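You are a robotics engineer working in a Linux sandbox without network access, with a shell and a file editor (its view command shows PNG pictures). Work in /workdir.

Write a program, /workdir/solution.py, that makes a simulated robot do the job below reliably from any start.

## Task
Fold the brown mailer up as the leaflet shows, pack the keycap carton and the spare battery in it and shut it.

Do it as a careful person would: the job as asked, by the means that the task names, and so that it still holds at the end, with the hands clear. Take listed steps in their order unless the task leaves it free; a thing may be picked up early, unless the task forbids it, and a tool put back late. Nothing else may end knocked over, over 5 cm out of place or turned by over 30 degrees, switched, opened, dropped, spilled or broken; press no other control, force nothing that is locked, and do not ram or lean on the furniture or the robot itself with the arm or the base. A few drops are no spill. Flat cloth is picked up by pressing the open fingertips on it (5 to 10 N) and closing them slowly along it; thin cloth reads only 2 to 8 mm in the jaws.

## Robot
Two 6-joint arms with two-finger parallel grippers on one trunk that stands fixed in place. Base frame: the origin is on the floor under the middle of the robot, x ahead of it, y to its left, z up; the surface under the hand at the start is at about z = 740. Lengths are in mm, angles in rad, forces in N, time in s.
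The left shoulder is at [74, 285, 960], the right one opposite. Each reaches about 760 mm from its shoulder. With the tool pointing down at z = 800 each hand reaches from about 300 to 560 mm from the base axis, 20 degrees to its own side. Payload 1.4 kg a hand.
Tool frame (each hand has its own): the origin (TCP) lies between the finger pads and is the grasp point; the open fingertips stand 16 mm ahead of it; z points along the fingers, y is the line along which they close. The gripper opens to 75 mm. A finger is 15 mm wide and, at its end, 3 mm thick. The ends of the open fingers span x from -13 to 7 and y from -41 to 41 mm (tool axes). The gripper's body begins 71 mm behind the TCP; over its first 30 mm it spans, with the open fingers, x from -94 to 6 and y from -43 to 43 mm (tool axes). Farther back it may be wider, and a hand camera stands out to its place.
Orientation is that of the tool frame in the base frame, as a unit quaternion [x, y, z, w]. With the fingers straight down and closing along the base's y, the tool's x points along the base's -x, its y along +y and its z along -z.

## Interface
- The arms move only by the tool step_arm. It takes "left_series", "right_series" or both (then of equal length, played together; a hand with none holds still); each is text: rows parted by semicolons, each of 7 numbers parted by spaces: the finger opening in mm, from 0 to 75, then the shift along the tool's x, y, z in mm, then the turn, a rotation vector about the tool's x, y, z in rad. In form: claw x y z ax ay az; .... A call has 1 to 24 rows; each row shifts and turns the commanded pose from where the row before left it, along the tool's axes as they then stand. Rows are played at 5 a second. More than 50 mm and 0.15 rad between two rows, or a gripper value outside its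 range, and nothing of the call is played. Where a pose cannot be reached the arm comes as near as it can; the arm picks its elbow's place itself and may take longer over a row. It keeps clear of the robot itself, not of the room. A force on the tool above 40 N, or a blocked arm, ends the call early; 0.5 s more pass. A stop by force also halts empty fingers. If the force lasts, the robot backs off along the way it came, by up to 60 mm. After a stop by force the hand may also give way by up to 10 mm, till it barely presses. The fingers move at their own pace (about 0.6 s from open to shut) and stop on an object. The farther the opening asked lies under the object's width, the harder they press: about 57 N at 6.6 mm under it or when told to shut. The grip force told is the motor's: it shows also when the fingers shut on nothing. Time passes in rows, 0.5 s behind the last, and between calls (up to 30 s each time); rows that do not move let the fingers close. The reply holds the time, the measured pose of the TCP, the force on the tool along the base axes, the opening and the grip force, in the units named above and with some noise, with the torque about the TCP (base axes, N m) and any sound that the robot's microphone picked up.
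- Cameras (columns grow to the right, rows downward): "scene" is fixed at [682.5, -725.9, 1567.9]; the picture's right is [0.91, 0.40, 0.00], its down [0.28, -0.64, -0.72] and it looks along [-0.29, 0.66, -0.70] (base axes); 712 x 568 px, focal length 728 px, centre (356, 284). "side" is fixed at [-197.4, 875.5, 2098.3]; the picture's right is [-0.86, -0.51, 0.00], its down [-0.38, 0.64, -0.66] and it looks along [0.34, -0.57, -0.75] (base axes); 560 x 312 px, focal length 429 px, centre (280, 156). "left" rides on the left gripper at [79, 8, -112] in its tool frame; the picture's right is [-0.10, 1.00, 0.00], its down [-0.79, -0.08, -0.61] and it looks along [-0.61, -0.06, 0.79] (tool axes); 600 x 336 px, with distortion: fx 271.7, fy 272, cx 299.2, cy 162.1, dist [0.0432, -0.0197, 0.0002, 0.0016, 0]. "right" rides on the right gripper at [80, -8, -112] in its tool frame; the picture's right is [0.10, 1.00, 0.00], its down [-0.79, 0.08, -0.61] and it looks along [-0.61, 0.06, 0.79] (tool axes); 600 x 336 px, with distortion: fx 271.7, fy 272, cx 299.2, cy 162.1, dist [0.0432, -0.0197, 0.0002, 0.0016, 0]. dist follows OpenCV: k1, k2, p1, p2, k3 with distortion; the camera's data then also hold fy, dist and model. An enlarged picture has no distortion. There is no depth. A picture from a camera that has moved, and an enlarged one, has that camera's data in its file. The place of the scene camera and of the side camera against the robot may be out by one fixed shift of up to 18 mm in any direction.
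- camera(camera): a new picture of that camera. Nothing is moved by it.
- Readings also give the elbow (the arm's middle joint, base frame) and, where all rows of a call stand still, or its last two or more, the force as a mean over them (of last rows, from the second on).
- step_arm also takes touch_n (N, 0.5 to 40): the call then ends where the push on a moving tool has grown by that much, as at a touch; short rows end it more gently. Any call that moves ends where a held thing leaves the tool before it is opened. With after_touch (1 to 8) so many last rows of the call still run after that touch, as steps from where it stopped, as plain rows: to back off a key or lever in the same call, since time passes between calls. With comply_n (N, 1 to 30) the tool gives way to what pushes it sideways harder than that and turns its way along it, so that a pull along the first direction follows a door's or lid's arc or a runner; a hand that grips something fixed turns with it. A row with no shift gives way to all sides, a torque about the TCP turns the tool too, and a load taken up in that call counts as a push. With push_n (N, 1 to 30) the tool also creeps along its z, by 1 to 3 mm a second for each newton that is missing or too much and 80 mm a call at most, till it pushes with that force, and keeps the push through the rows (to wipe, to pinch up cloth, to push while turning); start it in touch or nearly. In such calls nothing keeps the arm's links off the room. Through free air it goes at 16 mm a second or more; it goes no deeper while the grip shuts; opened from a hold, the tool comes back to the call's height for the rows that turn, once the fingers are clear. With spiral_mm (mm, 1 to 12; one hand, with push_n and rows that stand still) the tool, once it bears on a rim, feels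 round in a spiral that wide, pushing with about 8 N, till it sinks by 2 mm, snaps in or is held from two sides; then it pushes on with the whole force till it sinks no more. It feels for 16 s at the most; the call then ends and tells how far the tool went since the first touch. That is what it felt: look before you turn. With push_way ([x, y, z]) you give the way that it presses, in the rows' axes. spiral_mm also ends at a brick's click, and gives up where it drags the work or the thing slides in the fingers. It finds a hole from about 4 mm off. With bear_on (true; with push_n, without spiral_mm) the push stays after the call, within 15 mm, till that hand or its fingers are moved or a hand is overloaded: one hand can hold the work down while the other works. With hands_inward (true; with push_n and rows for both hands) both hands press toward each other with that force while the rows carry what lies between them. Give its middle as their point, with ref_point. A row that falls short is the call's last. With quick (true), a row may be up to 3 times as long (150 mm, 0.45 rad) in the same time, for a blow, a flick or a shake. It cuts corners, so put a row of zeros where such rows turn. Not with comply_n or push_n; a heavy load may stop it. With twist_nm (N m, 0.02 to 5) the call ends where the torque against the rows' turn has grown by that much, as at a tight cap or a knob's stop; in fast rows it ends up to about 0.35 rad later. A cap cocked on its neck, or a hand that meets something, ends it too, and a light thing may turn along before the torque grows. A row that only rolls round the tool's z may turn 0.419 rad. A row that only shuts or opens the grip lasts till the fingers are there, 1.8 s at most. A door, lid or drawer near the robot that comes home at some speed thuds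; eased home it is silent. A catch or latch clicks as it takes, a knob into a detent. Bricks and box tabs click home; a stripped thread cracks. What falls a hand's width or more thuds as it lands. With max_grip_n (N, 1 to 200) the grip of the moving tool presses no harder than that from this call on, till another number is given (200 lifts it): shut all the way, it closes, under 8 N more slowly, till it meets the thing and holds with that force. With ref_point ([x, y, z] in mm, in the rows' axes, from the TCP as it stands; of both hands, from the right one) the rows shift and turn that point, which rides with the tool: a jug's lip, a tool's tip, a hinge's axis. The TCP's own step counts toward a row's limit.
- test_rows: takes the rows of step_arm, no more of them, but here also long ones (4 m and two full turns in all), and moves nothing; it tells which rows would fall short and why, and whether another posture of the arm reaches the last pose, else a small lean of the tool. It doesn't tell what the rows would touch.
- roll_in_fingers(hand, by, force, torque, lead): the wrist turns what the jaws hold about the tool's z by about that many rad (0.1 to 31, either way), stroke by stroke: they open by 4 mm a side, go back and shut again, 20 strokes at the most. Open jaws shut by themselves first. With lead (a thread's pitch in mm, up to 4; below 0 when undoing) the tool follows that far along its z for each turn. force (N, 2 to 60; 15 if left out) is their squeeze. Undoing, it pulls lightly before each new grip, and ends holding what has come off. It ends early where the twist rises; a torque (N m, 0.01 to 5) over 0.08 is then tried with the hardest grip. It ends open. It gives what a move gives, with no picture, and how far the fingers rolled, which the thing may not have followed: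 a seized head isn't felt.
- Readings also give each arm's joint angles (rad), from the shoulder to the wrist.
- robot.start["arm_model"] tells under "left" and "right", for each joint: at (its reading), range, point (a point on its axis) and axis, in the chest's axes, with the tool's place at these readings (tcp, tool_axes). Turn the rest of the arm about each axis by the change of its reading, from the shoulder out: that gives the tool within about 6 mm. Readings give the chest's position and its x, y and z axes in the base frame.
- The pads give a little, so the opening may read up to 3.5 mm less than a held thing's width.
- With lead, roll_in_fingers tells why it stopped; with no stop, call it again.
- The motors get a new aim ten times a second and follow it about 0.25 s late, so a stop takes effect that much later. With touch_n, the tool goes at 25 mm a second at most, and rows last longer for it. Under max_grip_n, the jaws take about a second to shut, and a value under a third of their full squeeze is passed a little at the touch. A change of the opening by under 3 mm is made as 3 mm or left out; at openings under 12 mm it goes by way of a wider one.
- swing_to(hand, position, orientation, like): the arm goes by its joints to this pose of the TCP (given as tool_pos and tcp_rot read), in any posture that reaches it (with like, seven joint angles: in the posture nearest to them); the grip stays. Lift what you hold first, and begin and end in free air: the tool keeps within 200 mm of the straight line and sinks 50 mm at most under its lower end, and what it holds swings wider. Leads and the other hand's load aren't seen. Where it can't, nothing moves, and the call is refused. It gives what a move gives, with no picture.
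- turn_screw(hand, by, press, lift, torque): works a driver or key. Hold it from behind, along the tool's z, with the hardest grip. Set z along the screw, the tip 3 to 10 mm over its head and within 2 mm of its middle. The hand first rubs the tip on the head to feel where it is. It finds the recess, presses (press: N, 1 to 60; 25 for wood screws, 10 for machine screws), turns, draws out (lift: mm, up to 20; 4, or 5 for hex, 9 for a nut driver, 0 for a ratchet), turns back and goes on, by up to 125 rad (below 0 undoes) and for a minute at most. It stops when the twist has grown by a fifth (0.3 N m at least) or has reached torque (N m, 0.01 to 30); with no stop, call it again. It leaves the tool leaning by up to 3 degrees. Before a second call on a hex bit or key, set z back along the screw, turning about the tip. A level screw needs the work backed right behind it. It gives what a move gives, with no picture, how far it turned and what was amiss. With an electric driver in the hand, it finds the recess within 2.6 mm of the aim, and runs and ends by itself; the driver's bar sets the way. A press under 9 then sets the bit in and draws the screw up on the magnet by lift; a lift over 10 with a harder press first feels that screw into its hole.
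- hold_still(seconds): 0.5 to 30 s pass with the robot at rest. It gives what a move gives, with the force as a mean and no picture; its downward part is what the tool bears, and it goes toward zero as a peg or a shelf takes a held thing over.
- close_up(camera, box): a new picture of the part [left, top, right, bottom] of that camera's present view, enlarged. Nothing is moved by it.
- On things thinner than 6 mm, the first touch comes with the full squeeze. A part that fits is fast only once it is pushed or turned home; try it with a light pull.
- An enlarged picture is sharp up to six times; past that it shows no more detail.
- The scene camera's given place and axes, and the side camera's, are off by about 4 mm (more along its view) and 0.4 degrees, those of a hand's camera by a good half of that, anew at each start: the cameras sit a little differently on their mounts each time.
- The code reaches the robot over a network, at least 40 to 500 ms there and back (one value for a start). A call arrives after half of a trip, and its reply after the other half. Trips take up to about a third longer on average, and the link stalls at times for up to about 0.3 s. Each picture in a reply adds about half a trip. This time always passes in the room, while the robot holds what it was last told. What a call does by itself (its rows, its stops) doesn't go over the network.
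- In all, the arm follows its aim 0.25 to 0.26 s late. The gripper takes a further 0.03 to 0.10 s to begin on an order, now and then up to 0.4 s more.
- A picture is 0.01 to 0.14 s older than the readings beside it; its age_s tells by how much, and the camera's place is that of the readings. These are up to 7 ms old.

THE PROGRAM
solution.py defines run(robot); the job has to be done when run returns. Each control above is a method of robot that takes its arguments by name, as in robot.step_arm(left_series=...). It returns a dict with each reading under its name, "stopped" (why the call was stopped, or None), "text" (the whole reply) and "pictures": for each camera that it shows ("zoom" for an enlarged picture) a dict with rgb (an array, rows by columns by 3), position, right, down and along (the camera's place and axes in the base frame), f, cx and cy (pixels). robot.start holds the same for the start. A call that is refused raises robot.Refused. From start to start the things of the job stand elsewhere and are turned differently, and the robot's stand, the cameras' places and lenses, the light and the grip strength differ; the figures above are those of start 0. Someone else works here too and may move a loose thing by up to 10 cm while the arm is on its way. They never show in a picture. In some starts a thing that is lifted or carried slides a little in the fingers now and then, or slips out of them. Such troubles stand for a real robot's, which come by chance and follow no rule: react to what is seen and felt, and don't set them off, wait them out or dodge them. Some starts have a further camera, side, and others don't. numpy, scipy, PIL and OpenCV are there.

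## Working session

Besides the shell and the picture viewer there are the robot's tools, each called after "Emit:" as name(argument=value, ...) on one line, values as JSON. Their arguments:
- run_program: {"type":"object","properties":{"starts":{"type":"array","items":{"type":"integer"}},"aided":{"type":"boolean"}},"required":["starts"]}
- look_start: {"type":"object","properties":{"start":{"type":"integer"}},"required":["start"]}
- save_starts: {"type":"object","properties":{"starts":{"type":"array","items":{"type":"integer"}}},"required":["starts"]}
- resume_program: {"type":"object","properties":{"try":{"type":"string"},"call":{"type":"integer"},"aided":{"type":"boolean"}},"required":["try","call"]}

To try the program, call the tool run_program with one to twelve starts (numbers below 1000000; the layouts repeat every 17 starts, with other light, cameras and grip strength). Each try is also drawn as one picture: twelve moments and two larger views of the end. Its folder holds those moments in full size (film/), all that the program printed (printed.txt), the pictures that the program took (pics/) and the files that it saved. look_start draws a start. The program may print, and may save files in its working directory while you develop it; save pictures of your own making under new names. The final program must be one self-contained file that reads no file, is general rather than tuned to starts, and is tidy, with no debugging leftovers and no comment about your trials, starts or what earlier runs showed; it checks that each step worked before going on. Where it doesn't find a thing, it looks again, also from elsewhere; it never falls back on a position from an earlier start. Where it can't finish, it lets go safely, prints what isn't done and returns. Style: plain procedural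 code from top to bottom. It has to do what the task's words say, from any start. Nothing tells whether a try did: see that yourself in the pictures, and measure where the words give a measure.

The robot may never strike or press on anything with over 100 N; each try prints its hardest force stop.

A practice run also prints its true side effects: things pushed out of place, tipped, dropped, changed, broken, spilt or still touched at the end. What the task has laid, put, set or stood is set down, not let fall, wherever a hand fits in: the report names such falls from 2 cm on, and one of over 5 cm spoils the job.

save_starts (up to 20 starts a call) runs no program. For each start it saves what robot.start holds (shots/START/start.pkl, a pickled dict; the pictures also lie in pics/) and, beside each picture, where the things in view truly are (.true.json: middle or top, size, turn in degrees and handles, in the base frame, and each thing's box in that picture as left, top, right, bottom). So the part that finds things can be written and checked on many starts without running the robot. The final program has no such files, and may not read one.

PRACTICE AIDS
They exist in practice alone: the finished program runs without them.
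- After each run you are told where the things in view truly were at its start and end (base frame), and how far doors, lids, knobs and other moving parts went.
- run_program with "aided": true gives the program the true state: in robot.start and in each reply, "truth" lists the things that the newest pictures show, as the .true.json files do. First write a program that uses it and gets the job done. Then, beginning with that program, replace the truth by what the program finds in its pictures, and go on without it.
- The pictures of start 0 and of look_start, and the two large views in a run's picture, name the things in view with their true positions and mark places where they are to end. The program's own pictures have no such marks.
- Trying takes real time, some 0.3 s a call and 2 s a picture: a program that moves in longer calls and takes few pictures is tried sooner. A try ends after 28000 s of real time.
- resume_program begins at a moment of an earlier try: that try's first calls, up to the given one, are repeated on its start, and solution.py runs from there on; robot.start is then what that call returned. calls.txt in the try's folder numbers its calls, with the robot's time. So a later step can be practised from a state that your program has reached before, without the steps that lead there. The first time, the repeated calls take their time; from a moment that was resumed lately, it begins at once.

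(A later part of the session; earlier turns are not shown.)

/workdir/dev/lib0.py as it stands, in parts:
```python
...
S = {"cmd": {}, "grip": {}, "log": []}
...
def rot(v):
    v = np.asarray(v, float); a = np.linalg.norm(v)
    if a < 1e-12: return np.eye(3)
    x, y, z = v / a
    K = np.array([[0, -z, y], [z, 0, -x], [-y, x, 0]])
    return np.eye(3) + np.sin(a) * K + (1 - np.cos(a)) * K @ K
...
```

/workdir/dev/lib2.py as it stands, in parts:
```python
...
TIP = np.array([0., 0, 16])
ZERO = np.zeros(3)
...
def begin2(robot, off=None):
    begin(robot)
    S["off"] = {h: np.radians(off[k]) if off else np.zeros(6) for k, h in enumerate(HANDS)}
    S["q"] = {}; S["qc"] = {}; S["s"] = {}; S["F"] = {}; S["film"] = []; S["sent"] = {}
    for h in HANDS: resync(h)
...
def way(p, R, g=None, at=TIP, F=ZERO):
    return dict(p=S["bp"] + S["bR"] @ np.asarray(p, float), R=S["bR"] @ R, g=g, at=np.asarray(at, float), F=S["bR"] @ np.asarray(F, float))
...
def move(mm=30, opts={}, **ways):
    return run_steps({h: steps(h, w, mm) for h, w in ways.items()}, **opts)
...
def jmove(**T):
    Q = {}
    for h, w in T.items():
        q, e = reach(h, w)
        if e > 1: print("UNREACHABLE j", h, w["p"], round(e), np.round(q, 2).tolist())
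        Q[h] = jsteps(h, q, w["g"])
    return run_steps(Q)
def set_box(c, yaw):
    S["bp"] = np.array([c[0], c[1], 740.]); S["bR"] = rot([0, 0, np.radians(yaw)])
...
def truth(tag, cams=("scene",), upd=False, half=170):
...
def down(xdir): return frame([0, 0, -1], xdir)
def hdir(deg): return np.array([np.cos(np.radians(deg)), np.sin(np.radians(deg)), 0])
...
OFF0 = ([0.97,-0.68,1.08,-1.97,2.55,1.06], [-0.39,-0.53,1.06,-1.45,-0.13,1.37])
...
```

View /workdir/pics/v.png

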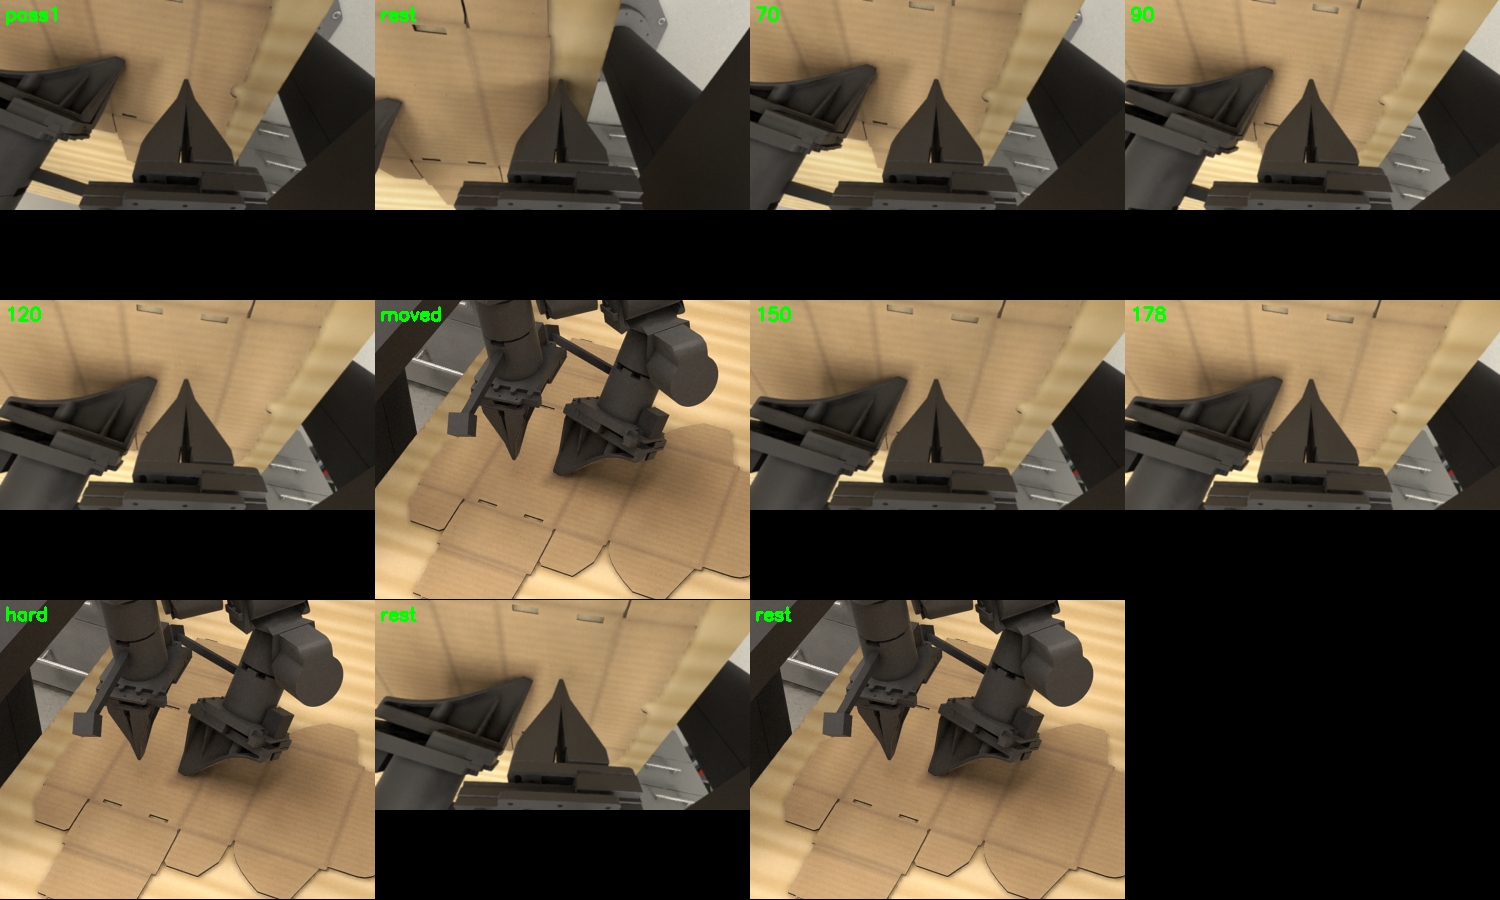

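```bash
cd /workdir; head -5 runs/020_start0/printed.txt | cut -c1-250; head -8 runs/020_start0/calls.txt | cut -c1-900; echo; head -8 runs/019_start0/calls.txt | cut -c1-900
```

```text
push [  41.9 -113.1   -0. ] [ 0.2  6.1 -8.5]
[pass1 t=17] box [-1.5 -1.5  1. ] yaw -88 tilt 0  | L [13.  24.9  1.2] [ -0.1  -3.2 -14.1] R [ 26.3 -56.   50.4] [ 0.2  0.4 -1. ]
[rest t=19] box [-1.5 -1.5  1. ] yaw -88 tilt 0  | L [13.  24.8  1.2] [ -0.1  -3.2 -14.1] R [  44.4 -126.7    2.4] [-0.   0.   0.6]
[70 t=23] box [-1.5 -1.5  1. ] yaw -88 tilt 0  | L [12.9 25.   1.2] [ -0.1  -3.2 -14.1] R [ 30.6 -51.8  47.9] [ 0.3  0.6 -1.4]
[90 t=25] box [-1.5 -1.5  1. ] yaw -88 tilt 0  | L [12.9 24.9  1.2] [  0.   -3.2 -14.2] R [ 30.6 -26.   47.9] [0.2 0.1 0.5]
1 4.0 s step_arm
2 6.6 s step_arm
3 9.4 s step_arm
4 14.9 s step_arm
5 16.7 s step_arm
6 16.9 s camera
7 18.9 s step_arm
8 19.1 s camera

1 1.8 s step_arm
2 4.5 s step_arm
3 8.3 s step_arm
4 11.2 s step_arm
5 13.4 s step_arm
6 13.5 s camera
7 14.6 s step_arm
8 15.4 s step_arm
```

```bash
cd /workdir; cat > dev/e10.py <<'EOF'
def wway(p, R, g=None, at=TIP, F=ZERO): return dict(p=np.array(p, float), R=R, g=g, at=np.asarray(at, float), F=np.asarray(F, float))
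def run(robot):
    begin2(robot, OFF0); set_box([358.5, -97.5], -88.6)
    R = down(hdir(153)); R2 = down(hdir(180))
    jmove(left=wway([322, 237, 800], R, 60), right=way([0, 0, 60], down([1, 0, 0]), 75))
    move(left=[wway([322, 237, 745], R)], mm=15); move(left=[dict(wway([322, 237, 745], R, 0), n=1)], opts=dict(max_grip_n=20))
    print(S["r"]["left_grip_width"])
    move(left=[wway([322, 237, 780], R), wway([380, 350, 780], R2), dict(wway([380, 350, 745], R2), mm=10)]); move(left=[dict(wway([380, 350, 745], R2, 60), n=3), wway([380, 350, 850], R2)], opts=dict(max_grip_n=200))
    R = down([1, 0, 0])
    move(right=[way([0, 0, 12], R), dict(way([0, 0, 2], R), mm=4), way([0, 0, 2], R, F=[0, 0, -8])])
    truth("press", ("right",))
    Rr = rot([0, 0, np.radians(-30)]) @ R
    move(right=[way([0, 0, 2], Rr, F=[0, 0, -8])]); truth("turn -30", ("right",))
    move(right=[way([0, 0, 2], R, F=[0, 0, -8])]); truth("turn back", ("right",))
    move(right=[way([-50, 0, 2], R, F=[0, 0, -8])], mm=15); truth("drag", ("right",))
    move(right=[way([-110, 0, 2], R, F=[-3, 0, -8])], mm=15); truth("drag", ("right",))
    move(right=[way([-110, 0, 2], R), way([-110, 0, 60], R)]); truth("done", upd=True)
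EOF
cat dev/lib0.py dev/lib2.py dev/st0.py dev/e10.py > solution.py
```

```text
(no output)
```

Emit:
run_program(starts=[0], aided=true)

```text
start 0: the program ran to its end; ended at 24 s after 17 calls; force stops 0; side effects: none; picture: runs/021_start0/film.png
truly, at the start (base frame, mm): brown mailer middle [357.0, -96.0, 741.0], turned -88.0 degrees; keycap carton middle [335.0, -398.0, 748.0], turned -5.0 degrees; brown mailer inside top [361.0, -96.0, 743.0], turned -88.0 degrees; spare battery middle [322.0, 237.0, 749.0], turned -27.0 degrees; brown mailer left front ear middle [271.0, 10.0, 741.0], turned to -0.0 degrees (shut 90.0, open 0.0); brown mailer left outer wall middle [354.0, 23.0, 741.0], turned to -0.0 degrees (shut 90.0, open 0.0); brown mailer left wall top middle [353.0, 56.0, 741.0], turned to 0.0 degrees (shut 90.0, open 0.0); brown mailer left inner wall middle [352.0, 90.0, 741.0], turned to 0.0 degrees (shut 90.0, open 0.0); brown mailer front wall middle [273.0, -99.0, 741.0], turned to 0.0 degrees (shut 90.0, open 0.0); brown mailer left back ear middle [437.0, 15.0, 741.0], turned to 0.0 degrees (shut 90.0, open 0.0); brown mailer back wall middle [442.0, -94.0, 741.0], turned to -0.0 degrees (shut 90.0, open 0.0); brown mailer right front ear middle [277.0, -207.0, 741.0], turned to -0.0 degrees (shut 90.0, open 0.0); brown mailer left lid wing middle [522.0, 8.0, 741.0], turned to 0.0 degrees (shut 90.0, open 0.0); brown mailer right outer wall middle [360.0, -215.0, 741.0], turned to -0.0 degrees (shut 90.0, open 0.0); brown mailer lid middle [524.0, -92.0, 741.0], turned to -0.0 degrees (shut 90.0, open 0.0); brown mailer right back ear middle [443.0, -203.0, 741.0], turned to 0.0 degrees (shut 90.0, open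 0.0)
truly, at the end (base frame, mm): brown mailer middle [356.0, -37.0, 742.0], turned -89.0 degrees; keycap carton middle [335.0, -398.0, 748.0], turned -5.0 degrees; brown mailer inside top [360.0, -37.0, 743.0], turned -89.0 degrees; spare battery middle [378.0, 348.0, 749.0], turned 0.0 degrees; brown mailer left outer wall middle [354.0, 82.0, 742.0], turned to 0.1 degrees (shut 90.0, open 0.0); brown mailer back wall middle [441.0, -35.0, 741.0], turned to 0.0 degrees (shut 90.0, open 0.0); brown mailer front wall middle [272.0, -38.0, 742.0], turned to 0.2 degrees (shut 90.0, open 0.0); brown mailer left back ear middle [437.0, 74.0, 742.0], turned to 0.0 degrees (shut 90.0, open 0.0); brown mailer left front ear middle [271.0, 70.0, 742.0], turned to 0.0 degrees (shut 90.0, open 0.0); brown mailer left wall top middle [353.0, 116.0, 742.0], turned to 0.1 degrees (shut 90.0, open 0.0); brown mailer left inner wall middle [352.0, 149.0, 742.0], turned to 0.0 degrees (shut 90.0, open 0.0); brown mailer right outer wall middle [359.0, -156.0, 742.0], turned to 0.1 degrees (shut 90.0, open 0.0); brown mailer lid middle [524.0, -33.0, 742.0], turned to 0.0 degrees (shut 90.0, open 0.0); brown mailer right back ear middle [442.0, -144.0, 742.0], turned to 0.0 degrees (shut 90.0, open 0.0); brown mailer right front ear middle [275.0, -147.0, 742.0], turned to 0.0 degrees (shut 90.0, open 0.0); brown mailer left lid wing middle [522.0, 66.0, 742.0], turned to 0.1 degrees (shut 90.0, open 0.0)
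truly, parts that move: brown mailer left front ear turns from 90 (shut) to 0 (open) degrees: -0 at the start, -0 to -0 on the way, 0 at the end; brown mailer left outer wall turns from 90 (shut) to 0 (open) degrees: -0 at the start, -0 to 0.2 on the way, 0.1 at the end; brown mailer left wall top turns from 90 (shut) to 0 (open) degrees: 0 at the start, 0 to 0.1 on the way, 0.1 at the end; brown mailer left inner wall turns from 90 (shut) to 0 (open) degrees: 0 at the start, 0 to 0 on the way, 0 at the end; brown mailer front wall turns from 90 (shut) to 0 (open) degrees: 0 at the start, 0 to 0.2 on the way, 0.2 at the end; brown mailer left back ear turns from 90 (shut) to 0 (open) degrees: 0 at the start, 0 to 0 on the way, 0 at the end; brown mailer back wall turns from 90 (shut) to 0 (open) degrees: -0 at the start, -0 to -0 on the way, 0 at the end; brown mailer right front ear turns from 90 (shut) to 0 (open) degrees: -0 at the start, -0 to -0 on the way, 0 at the end
37.8
[press t=15] box [-1.5 -1.5  1. ] yaw -88 tilt 0  | L [-446.9   31.4  107.8] [-0.2  0.1  1.1] R [-4.  -4.2  2.8] [ 0.8  0.6 -9.2]
[turn -30 t=17] box [ 0.5 -0.5  1. ] yaw -90 tilt 0  | L [-446.9   31.6  107.9] [-0.2  0.1  0.9] R [-8.9  3.1  2.7] [ 0.9 -0.2 -8.5]
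[turn back t=19] box [ 2.5 -0.6  1. ] yaw -88 tilt 0  | L [-446.9   31.8  108. ] [-0.2  0.1  1. ] R [-10.5   0.3   3. ] [ 1.7  0.6 -8.4]
[drag t=20] box [-5.6 -3.4  1. ] yaw -88 tilt 0  | L [-446.9   31.9  108.1] [-0.2  0.1  0.9] R [-24.5  -3.9   3.7] [-2.9 -1.  -8.2]
[drag t=22] box [-60.5  -1.    1. ] yaw -89 tilt 0  | L [-447.1   32.   108.2] [-0.2  0.1  0.8] R [-102.    -2.6    4.4] [-3.7  0.1 -9. ]
[done t=24] box [-60.5  -1.    2. ] yaw -89 tilt 0  | L [-388.5   24.9  108.3] [-0.2  0.   0.8] R [-47.6   2.7  59.2] [-0.6 -0.6  0.4]
```

```bash
cd /workdir && ls dev && cat dev/lib0.py && cat dev/lib2.py
```

```text
a1.py
a2.py
a3.py
a4.py
a5.py
a6.py
box.py
cal0.pkl
clear.py
e1.py
e10.py
e2.py
e3.py
e4.py
e5.py
e6.py
e7.py
e8.py
e9.py
lib0.py
lib1.py
lib2.py
off.py
p.sh
show.py
st0.py
t1.py
var
vis0.py
import numpy as np, pickle, time
from scipy.spatial.transform import Rotation as Rot
np.set_printoptions(precision=1, suppress=True, linewidth=200)
J = [0, 1, 3, 4, 5, 6]
HANDS = ("left", "right")
S = {"cmd": {}, "grip": {}, "log": []}
def unit(v):
    v = np.asarray(v, float); return v / np.linalg.norm(v)
def rot(v):
    v = np.asarray(v, float); a = np.linalg.norm(v)
    if a < 1e-12: return np.eye(3)
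    x, y, z = v / a
    K = np.array([[0, -z, y], [z, 0, -x], [-y, x, 0]])
    return np.eye(3) + np.sin(a) * K + (1 - np.cos(a)) * K @ K
def rotvec(R): return Rot.from_matrix(R).as_rotvec()
def frame(z, x=None, y=None):
    z = unit(z)
    if x is not None:
        x = unit(np.asarray(x, float) - z * np.dot(x, z)); y = np.cross(z, x)
    else:
        y = unit(np.asarray(y, float) - z * np.dot(y, z)); x = np.cross(y, z)
    return np.column_stack([x, y, z])
def load_arms(start):
    S["arm"] = {}
    for h in HANDS:
        m = start["arm_model"][h]; c = np.array(start["chest position"])
        A = np.array(m["tool_axes"]).T
        u, _, v = np.linalg.svd(A)
        S["arm"][h] = dict(at=np.array(m["at"])[J], lim=np.array(m["range"])[J], pt=np.array(m["point"])[J] + c,
                           ax=np.array([unit(m["axis"][j]) for j in J]), p=np.array(m["tcp"]) + c, R=u @ v)
def fk(h, q, full=False):
    a = S["arm"][h]; R = np.eye(3); t = np.zeros(3); pts = []; axs = []
    for i in range(6):
        pts.append(R @ a["pt"][i] + t); axs.append(R @ a["ax"][i])
        Q = rot(a["ax"][i] * (q[i] - a["at"][i]))
        t = t + R @ (a["pt"][i] - Q @ a["pt"][i]); R = R @ Q
    p = R @ a["p"] + t
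    if full: return p, R @ a["R"], np.array(pts), np.array(axs)
    return p, R @ a["R"]
def ik(h, p, R, q0, n=40):
    q = np.array(q0, float); lim = S["arm"][h]["lim"]
    for _ in range(n):
        pp, RR, pts, axs = fk(h, q, True)
        e = np.r_[p - pp, 200 * rotvec(R @ RR.T)]
        if np.linalg.norm(e) < 0.02: break
        Jm = np.vstack([np.cross(axs, pp - pts).T, 200 * axs.T])
        d = np.linalg.solve(Jm.T @ Jm + 20 * np.eye(6), Jm.T @ e)
        q = np.clip(q + d * min(1, 0.5 / max(np.abs(d).max(), 1e-9)), lim[:, 0], lim[:, 1])
    return q, np.linalg.norm(e)
def take(r):
    S["r"] = {**S.get("r", {}), **r}; return r
def pose(h):
    r = S["r"]; return np.array(r[h + "_tool_pos"]), Rot.from_quat(r[h + "_tcp_rot"]).as_matrix()
def joints(h): return np.array(S["r"][h + "_joint angles"])[J]
def begin(robot):
    S["robot"] = robot; take(robot.start)
    if "arm_model" in robot.start: load_arms(robot.start)
    for h in HANDS: S["cmd"][h] = pose(h); S["grip"][h] = 75.0
def line(a, b, mm=40, rad=0.12, n=None):
    v = rotvec(b[1] @ a[1].T)
    n = n or int(max(1, np.ceil(np.linalg.norm(b[0] - a[0]) / mm), np.ceil(np.linalg.norm(v) / rad)))
    return [(a[0] + (b[0] - a[0]) * k / n, rot(v * k / n) @ a[1]) for k in range(1, n + 1)]
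def play(paths, **kw):
    n = max(len(p) for p in paths.values())
    for s in range(0, n, 24):
        args = {}
        for h, path in paths.items():
            rows = []
            for k in range(s, min(n, s + 24)):
                w = path[min(k, len(path) - 1)]; p0, R0 = S["cmd"][h]
                if len(w) > 2: S["grip"][h] = w[2]
                d = R0.T @ (w[0] - p0); v = rotvec(R0.T @ w[1])
                rows.append("%.1f %.3f %.3f %.3f %.5f %.5f %.5f" % (S["grip"][h], *d, *v))
                S["cmd"][h] = (w[0], w[1])
            args[h + "_series"] = ";".join(rows)
        r = take(S["robot"].step_arm(**args, **kw))
        if r["stopped"] or "out of reach" in r["text"]:
            print("STOP", r["stopped"], [l for l in r["text"].split("\n") if "out of reach" in l])
            for h in paths: S["cmd"][h] = pose(h)
            return False
    return True
def go(h, p, R, g=None, mm=40, rad=0.12, **kw):
    if g is not None: S["grip"][h] = g
    return play({h: line(S["cmd"][h], (np.array(p, float), R), mm, rad)}, **kw)
def project(pic, P):
    d = np.asarray(P, float) - pic["position"]; z = d @ pic["along"]
    x = d @ pic["right"] / z; y = d @ pic["down"] / z
    if "dist" in pic:
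        k1, k2, p1, p2, k3 = pic["dist"]; r2 = x * x + y * y; s = 1 + r2 * (k1 + r2 * (k2 + r2 * k3))
        x, y = x * s + 2 * p1 * x * y + p2 * (r2 + 2 * x * x), y * s + p1 * (r2 + 2 * y * y) + 2 * p2 * x * y
    return np.stack([pic["cx"] + pic["f"] * x, pic["cy"] + pic.get("fy", pic["f"]) * y], -1)
def zoom_at(cam, P, half):
    pic = S["robot"].start["pictures"][cam]; u, v = project(pic, P)
    H, W = pic["rgb"].shape[:2]; s = half * pic["f"] / np.dot(np.asarray(P) - pic["position"], pic["along"])
    w, hh = s * W / H, s
    u = np.clip(u, w, W - w); v = np.clip(v, hh, H - hh)
    r = S["robot"].close_up(camera=cam, box=[float(u - w), float(v - hh), float(u + w), float(v + hh)])
    return r["pictures"]["zoom"]
KP = np.array([80., 80, 80, 10, 10, 10])
LAG = np.radians([0.3, 0.67, 0.6, 0.4, 0.43, 0.36])
TIP = np.array([0., 0, 16])
ZERO = np.zeros(3)
def qread(h): return ik(h, *pose(h), joints(h))[0]
def qtrue(h): return qread(h) + S["off"][h]
def resync(h):
    S["q"][h] = qtrue(h); S["qc"][h] = S["q"][h].copy(); S["s"][h] = np.zeros(6); S["F"][h] = ZERO; S["cmd"][h] = pose(h)
def begin2(robot, off=None):
    begin(robot)
    S["off"] = {h: np.radians(off[k]) if off else np.zeros(6) for k, h in enumerate(HANDS)}
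    S["q"] = {}; S["qc"] = {}; S["s"] = {}; S["F"] = {}; S["film"] = []; S["sent"] = {}
    for h in HANDS: resync(h)
def jac(h, q, at):
    p, R, pts, axs = fk(h, q, True)
    return np.cross(axs, (p + R @ at - pts) / 1000)
def way(p, R, g=None, at=TIP, F=ZERO):
    return dict(p=S["bp"] + S["bR"] @ np.asarray(p, float), R=S["bR"] @ R, g=g, at=np.asarray(at, float), F=S["bR"] @ np.asarray(F, float))
def steps(h, ways, mm, rad=0.11):
    out = []; q = S["q"][h]; F0 = S["F"][h]; g0 = S["grip"][h]
    for w in ways:
        p0, R0 = fk(h, q); p0 = p0 + R0 @ w["at"]; v = rotvec(w["R"] @ R0.T); g1 = g0 if w["g"] is None else w["g"]
        n = w.get("n") or int(max(1, np.ceil(np.linalg.norm(w["p"] - p0) / w.get("mm", mm) - .05), np.ceil(np.linalg.norm(v) / rad), np.ceil(np.linalg.norm(w["F"] - F0) / 4), np.ceil(abs(g1 - g0) / 25)))
        for k in range(1, n + 1):
            t = k / n; R = rot(v * t) @ R0; p = p0 + (w["p"] - p0) * t; F = F0 + (w["F"] - F0) * t
            q, e = ik(h, p - R @ w["at"], R, q)
            if e > 1 and k == n: print("UNREACHABLE", h, S["bR"].T @ (p - S["bp"]), round(e), np.round(q, 2).tolist())
            out.append((q, jac(h, q, w["at"]) @ F / KP, g1 if g1 == 0 or g1 == g0 else g0 + (g1 - g0) * t, F))
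        F0 = w["F"]; g0 = g1
    return out
def run_steps(Q, **kw):
    n = max(len(s) for s in Q.values()); rows = {h: [] for h in Q}
    for k in range(n):
        new = {}
        for h, st in Q.items():
            q, dq, g, F = st[min(k, len(st) - 1)]; lim = S["arm"][h]["lim"]
            S["s"][h] = np.clip(S["s"][h] + (q + dq - S["qc"][h]) / 0.002, -1, 1)
            S["q"][h] = q; S["qc"][h] = q + dq; S["F"][h] = F
            S["sent"][h] = np.clip(q + dq + LAG * S["s"][h] - S["off"][h], lim[:, 0] + .01, lim[:, 1] - .01)
            new[h] = (rows[h][-1] if rows[h] else S["cmd"][h], fk(h, S["sent"][h]), g)
        m = max(len(line(a, b, 48, .145)) for a, b, g in new.values())
        for h, (a, b, g) in new.items(): rows[h] += [w + (g,) for w in line(a, b, n=m)]
    ok = play(rows, **kw)
    if not ok:
        for h in Q: resync(h)
    return ok
def move(mm=30, opts={}, **ways):
    return run_steps({h: steps(h, w, mm) for h, w in ways.items()}, **opts)
def jsteps(h, q1, g=None):
    q0 = S["q"][h]; n = 1; g = S["grip"][h] if g is None else g
    while True:
        qs = [q0 + (q1 - q0) * k / n for k in range(n + 1)]; P = [fk(h, q) for q in qs]
        if all(np.linalg.norm(a[0] - b[0]) < 40 and np.linalg.norm(rotvec(a[1].T @ b[1])) < 0.125 for a, b in zip(P, P[1:])): return [(q, np.zeros(6), g, ZERO) for q in qs[1:]]
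        n += 1
def seed(h, p):
    b = S["arm"][h]["pt"][0]; a = np.arctan2(p[1] - b[1], p[0] - b[0]) * S["arm"][h]["ax"][0][2]
    return np.array([a, .8, 1.5, .7, 1.57, 0])
def reach(h, w):
    return ik(h, w["p"] - w["R"] @ w["at"], w["R"], seed(h, w["p"]), 100)
def jmove(**T):
    Q = {}
    for h, w in T.items():
        q, e = reach(h, w)
        if e > 1: print("UNREACHABLE j", h, w["p"], round(e), np.round(q, 2).tolist())
        Q[h] = jsteps(h, q, w["g"])
    return run_steps(Q)
def set_box(c, yaw):
    S["bp"] = np.array([c[0], c[1], 740.]); S["bR"] = rot([0, 0, np.radians(yaw)])
def where(h, at=TIP):
    p, R = fk(h, qtrue(h)); return S["bR"].T @ (p + R @ at - S["bp"])
def force(h, at=TIP):
    """force the tool exerts, box frame, from the joints' deflection"""
    if h not in S["sent"]: return ZERO
    q = qread(h); w = 1 / (KP * LAG)
    return S["bR"].T @ np.linalg.lstsq(jac(h, q, at) * w[:, None], KP * (S["sent"][h] - LAG * S["s"][h] - q) * w, rcond=None)[0]
SHORT = lambda n: "".join(w[0] for w in n.split()[2:]).upper()
def angles(T): return " ".join("%s=%.0f" % (SHORT(n), t["now"]) for n, t in sorted(T.items()) if "now" in t and abs(t["now"]) > 1)
def truth(tag, cams=("scene",), upd=False, half=170):
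    T = {}
    for c in cams:
        if c in ("scene", "side"):
            pic = SCENE[c]
            P = S["bp"] + S["bR"] @ [0, 20, 50]; u, v = project(pic, P); H, W = pic["size"]
            s = half * pic["f"] / np.dot(P - pic["position"], pic["along"]); w = s * W / H
            u = np.clip(u, w, W - w); v = np.clip(v, s, H - s)
            r = S["robot"].close_up(camera=c, box=[float(u - w), float(v - s), float(u + w), float(v + s)]); im = r["pictures"]["zoom"]
        else:
            r = S["robot"].camera(camera=c); im = r["pictures"][c]
        take(r); S["film"].append((tag, c, im, r.get("truth"), {h: (joints(h), pose(h), S["r"][h + "_grip_width"]) for h in HANDS}))
        for t in r.get("truth", []): T[t["name"]] = t
    b = T.get("brown mailer"); s = ""
    if b:
        s = "box %s yaw %.0f tilt %.0f" % (S["bR"].T @ (np.array(b["centre"]) - S["bp"]), b["yaw"], b["tilt"])
        if upd: set_box(np.array(b["centre"][:2]) + BIAS[:2], b["yaw"] + BIAS[2])
    print("[%s t=%.0f]" % (tag, S["r"]["t"]), s, angles(T), "| L", where("left"), force("left"), "R", where("right"), force("right"))
    pickle.dump(S["film"], open("film.pkl", "wb"))
    return T
def tilt(R, toward, deg):
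    """lean the hand's body toward a direction"""
    return rot(unit(np.cross([0, 0, 1], toward)) * np.radians(deg)) @ R
def down(xdir): return frame([0, 0, -1], xdir)
def hdir(deg): return np.array([np.cos(np.radians(deg)), np.sin(np.radians(deg)), 0])
UP = np.array([0, 0, 1.])
OFF0 = ([0.97,-0.68,1.08,-1.97,2.55,1.06], [-0.39,-0.53,1.06,-1.45,-0.13,1.37])
BIAS = np.array([1.5, -1.5, -.6])
```

```bash
cd /workdir && cat dev/box.py dev/clear.py dev/off.py dev/t1.py dev/e9.py dev/e10.py dev/p.sh; head -c 600 dev/st0.py
```

```text
def mirrored(half): return half + [(-x, y) for x, y in half[::-1]]
def panels():
    """name: (parent, point on the crease, direction from the crease outward, outline)"""
    P = {"base": (None, None, None, mirrored([(86, -54), (88.3, -54), (88.3, 54), (86, 54)])),
         "front": ("base", (0, -54), (0, -1), mirrored([(0.1, -103.6), (5.5, -105), (9.3, -109), (10.8, -114.7), (85, -114.7), (85, -54)])),
         "back": ("base", (0, 54), (0, 1), mirrored([(85, 54), (85, 115)])),
         "lid": ("back", (0, 115), (0, 1), mirrored([(76.7, 115), (76.7, 220)])),
         "tuck": ("lid", (0, 220), (0, 1), mirrored([(73, 220), (73, 252), (71.3, 261), (66.5, 268.5), (59, 273.5), (50, 275.3)]))}
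    for s, k in ((1, "R"), (-1, "L")):
        side = lambda pts: [(s * x, y) for x, y in pts][::s]
        ear = [(85, 57), (131.8, 57), (135, 60.4), (135, 97), (109.8, 111.4), (85, 112.9)]
        P["fear" + k] = ("front", (s * 85, 0), (s, 0), side([(x, -y) for x, y in ear[::-1]]))
        P["bear" + k] = ("back", (s * 85, 0), (s, 0), side(ear))
        P["wing" + k] = ("lid", (s * 76.7, 0), (s, 0), side([(76.7, 118), (86, 119.5), (94, 123.5), (102, 130), (129, 162.3), (129, 195.2), (76.7, 213.8)]))
        P["outer" + k] = ("base", (s * 88.3, 0), (s, 0), side([(88.3, -55.4), (149.3, -55.4), (149.3, 55.4), (88.3, 55.4)]))
        P["top" + k] = ("outer" + k, (s * 149.3, 0), (s, 0), side([(149.3, -51.6), (156.1, -51.6), (156.1, 51.6), (149.3, 51.6)]))
        P["inner" + k] = ("top" + k, (s * 156.1, 0), (s, 0), side([(156.1, -51.4), (215.3, -48.4), (215.3, -38), (218, -36), (218, -21), (215.3, -19), (215.3, 19), (218, 21), (218, 36), (215.3, 38), (215.3, 48.4), (156.1, 51.4)]))
    return P
PANELS = panels()
def folded(angle):
    """each panel's turn and shift in the box frame; flat points lie at z = 1.5"""
    T = {"base": (np.eye(3), np.zeros(3))}
    for n, (parent, at, out, _) in PANELS.items():
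        if parent:
            Q = rot(np.radians(angle.get(n, 0)) * np.array([out[1], -out[0], 0.])); a = np.array([*at, 1.5]); R, t = T[parent]
            T[n] = (R @ Q, R @ (a - Q @ a) + t)
    return T
import cv2
from scipy.spatial import cKDTree
def grid(a, b, s=5): return np.linspace(a, b, max(2, int(abs(b - a) / s) + 1))
def hand_pts(h, g):
    P = []
    for b in grid(0, 87, 4):
        t = min(24, 2.5 + .167 * b if b < 27 else 7 + .4 * (b - 27))
        for x in grid(max(-94, -6 - .93 * b - max(0, b - 47) * .4), 6.5):
            for y in (g / 2, g / 2 + t): P += [(x, y, 16 - b), (x, -y, 16 - b)]
    nf = len(P)
    for x in grid(-94, 6, 8):
        for y in grid(-43, 43, 8): P += [(x, y, -71), (x, y, -101), (x, y, -86)]
    for z in grid(-101, -240, 10):
        for a in grid(0, 6.1, .35): P.append((-44 + 36 * np.cos(a), 36 * np.sin(a), z))
    c = np.array([79, 8 if h == "left" else -8, -112.]); al = np.array([-.61, 0, .79]); dn = np.array([-.79, 0, -.61])
    for a in (-15, 0, 15):
        for b in (-15, 0, 15):
            for d in (-30, -15, 0): P.append(c + a * dn + [0, b, 0] + d * al)
    for t in grid(0, 1, .1):
        for y in (-8, 8): P.append(np.array([0, y, -115]) * (1 - t) + (c - 20 * al + [0, y, 0]) * t)
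    return np.array(P, float), nf
FLAT = {}
for n, (_, _, _, o) in PANELS.items():
    o = np.array(o, "f4"); lo, hi = o.min(0), o.max(0)
    pts = [(x, y, 1.5) for x in grid(lo[0], hi[0], 3) for y in grid(lo[1], hi[1], 3) if cv2.pointPolygonTest(o, (float(x), float(y)), True) > -.5]
    FLAT[n] = np.array(pts)
def hand_box(h, p, R, g, at):
    P, nf = hand_pts(h, g); return (P - at) @ R.T + p, P, nf
def report(tag, angle, free=25, **H):
    """H: hand=(p,R,g,at) in the box frame; the last `free` mm of the fingers are left out"""
    T = folded(angle); s = tag; W = {}
    for h, (p, R, g, at) in H.items():
        X, P, nf = hand_box(h, np.array(p, float), R, g, at); W[h] = X; tree = cKDTree(X[P[:, 2] < 16 - free])
        d = sorted((tree.query(FLAT[n] @ T[n][0].T + T[n][1])[0].min() - 1.5, n) for n in PANELS if n != "base" and abs(T[n][0][2, 2] - 1) + abs(T[n][1][2]) > .01)
        w = way(p, R, g, at); q, e = reach(h, w); lim = S["arm"][h]["lim"]
        s += " | %s e%.0f lim%.2f q3=%.2f z%.0f " % (h[0], e, np.minimum(q - lim[:, 0], lim[:, 1] - q).min(), q[2], X[nf:, 2].min()) + " ".join("%s:%.0f" % (n, v) for v, n in d if v < 15)
        Xw = X @ S["bR"].T + S["bp"]; s += " xmin%.0f" % Xw[:, 0].min()
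    if len(W) == 2: s += " | gap %.0f" % cKDTree(W["left"]).query(W["right"])[0].min()
    print(s)
for f in ('lib0','lib2','st0','box','clear'): exec(open('/workdir/dev/%s.py'%f).read())
load_arms(ARM0)
exec(open('/workdir/dev/off.py').read())
set_box([358.5, -97.5], -88.6)
for RL,pl in ((tilt(down([-.6,-.8,0]),[-.8,.6,0],35),[20,35,3]),(tilt(down([-.3,-1,0]),[-1,.3,0],40),[20,35,3]),(tilt(down([-1,-.3,0]),[-1,-.3,0],35),[20,35,3])):
  for a in (0,30,60,90):
    R=tilt(down([1,0,0]),[0,-1,0],8); at=TIP+[0,np.sign(-R[1,1])*15,0]
    report('a%d'%a,{'front':a},left=(pl,RL,0,TIP),right=([45,-54-61*np.cos(np.radians(a)),61*np.sin(np.radians(a))],R,30,at))
def run(robot):
    begin2(robot, OFF0); set_box([358.5, -97.5], -88.6)
    RL = tilt(down([-.3, -1, 0]), [-1, .3, 0], 35); PL = [15, 28, 2]
    X = 42; L = 61; u = np.array([0, -1., 0])
    K = lambda f: way(PL, RL, 0, F=[0, -f, -15])
    R = tilt(down([1, 0, 0]), u, 2); at = TIP + [0, -np.sign(-R[1, 1]) * 2.5, 0]
    T = lambda r, z, f=0, fz=0, R=R: way([X, -54 - r, z], R, 0, at, [0, f, fz])
    def A(a, r, fr, ft, dz=0, R=R):
        c, s = np.cos(np.radians(a)), np.sin(np.radians(a)); return T(r * c, r * s + dz, fr * c + ft * s, ft * c - fr * s, R)
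    jmove(left=way([15, 28, 60], RL, 0), right=T(L + 5, 30))
    move(left=[way([15, 28, 15], RL), dict(way(PL, RL), mm=5), K(0), K(3)])
    move(right=[T(L + 5, 6), dict(T(L + 5, -1), mm=4), dict(T(L - 1, -1), mm=4), dict(T(L - 2, -1, 6), n=3), dict(T(L - 2, -1, 6, -7), n=3)])
    print("push", where("right", at), force("right", at))
    move(right=[dict(T(L - 2, -1, 6, 0), n=3), dict(T(L - 3, 8, 6, 2), n=5)] + [A(a, L - 3, 6, 3, -1) for a in (20, 35, 50)], mm=2)
    truth("pass1", ("right",))
    move(right=[T(L - 10, 45), T(L + 6, 30), T(L + 6, 3)], mm=12)
    truth("rest", ("right",))
    move(right=[T(L, 3, 3), A(35, L + 3, 3, 3, -18), A(50, L + 4, 2, 3.5, -18), A(70, L + 5, 1, 4, -20)], mm=5)
    truth("70", ("right",))
    for a in (90, 105, 120):
        move(right=[A(a, 43, 0, 4.5)], mm=5); truth("%d" % a, ("right",))
    RL2 = tilt(down([-1, -.3, 0]), [-1, -.3, 0], 30)
    move(left=[way(PL, RL), way([5, 40, 15], RL), way([-30, 100, 15], RL2), way([-30, 100, 2], RL2), way([-30, 100, 2], RL2, F=[0, -2, -12])])
    truth("moved", ("right", "scene"))
    for a in (135, 150, 165, 178):
        move(right=[A(a, 45, 0, 5.5, 3)], mm=5); truth("%d" % a, ("right",))
    move(right=[A(178, 45, 0, 12, 3)]); truth("hard", ("right", "scene"))
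    move(right=[A(a, 45, 0, 2, 3) for a in (160, 135, 110)] + [A(90, 45, 0, 0), T(20, 45), T(20, 80)], mm=8)
    truth("rest", ("right", "scene"))
def wway(p, R, g=None, at=TIP, F=ZERO): return dict(p=np.array(p, float), R=R, g=g, at=np.asarray(at, float), F=np.asarray(F, float))
def run(robot):
    begin2(robot, OFF0); set_box([358.5, -97.5], -88.6)
    R = down(hdir(153)); R2 = down(hdir(180))
    jmove(left=wway([322, 237, 800], R, 60), right=way([0, 0, 60], down([1, 0, 0]), 75))
    move(left=[wway([322, 237, 745], R)], mm=15); move(left=[dict(wway([322, 237, 745], R, 0), n=1)], opts=dict(max_grip_n=20))
    print(S["r"]["left_grip_width"])
    move(left=[wway([322, 237, 780], R), wway([380, 350, 780], R2), dict(wway([380, 350, 745], R2), mm=10)]); move(left=[dict(wway([380, 350, 745], R2, 60), n=3), wway([380, 350, 850], R2)], opts=dict(max_grip_n=200))
    R = down([1, 0, 0])
    move(right=[way([0, 0, 12], R), dict(way([0, 0, 2], R), mm=4), way([0, 0, 2], R, F=[0, 0, -8])])
    truth("press", ("right",))
    Rr = rot([0, 0, np.radians(-30)]) @ R
    move(right=[way([0, 0, 2], Rr, F=[0, 0, -8])]); truth("turn -30", ("right",))
    move(right=[way([0, 0, 2], R, F=[0, 0, -8])]); truth("turn back", ("right",))
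    move(right=[way([-50, 0, 2], R, F=[0, 0, -8])], mm=15); truth("drag", ("right",))
    move(right=[way([-110, 0, 2], R, F=[-3, 0, -8])], mm=15); truth("drag", ("right",))
    move(right=[way([-110, 0, 2], R), way([-110, 0, 60], R)]); truth("done", upd=True)
cd /workdir; date; d=$(ls -d runs/* | tail -1); n=$(wc -c < $d/printed.txt); if [ $n -gt 2900 ]; then head -c $((n-2700)) $d/printed.txt | cut -c1-230; fi; echo; python3 dev/show.py - $1
SCENE = {'scene': {'position': [682.5, -725.9, 1567.9], 'right': [0.9147, 0.4042, 0.0], 'down': [0.2816, -0.6373, -0.7174], 'along': [-0.29, 0.6561, -0.6967], 'f': 728.1, 'cx': 356.0, 'cy': 284.0, 'size': (568, 712)}, 'side': {'position': [-197.4, 875.5, 2098.3], 'right': [-0.8611, -0.5085, 0.0], 'down': [-0.3807, 0.6446, -0.663], 'along': [0.3371, -0.5709, -0.7486], 'f': 428.6, 'cx': 280.0, 'cy': 156.0, 'size': (312, 560)}}
ARM0 = {'arm_model': {'left': {'at': [0.82624, 0.40527, 0.0, 1.44199, 1.28631, 1.57725, 0.8224], 'range': [[-2.58309, 3.01942], [-1.53589, 2.05949], [0.0, 0.0], [0.03491, 
```

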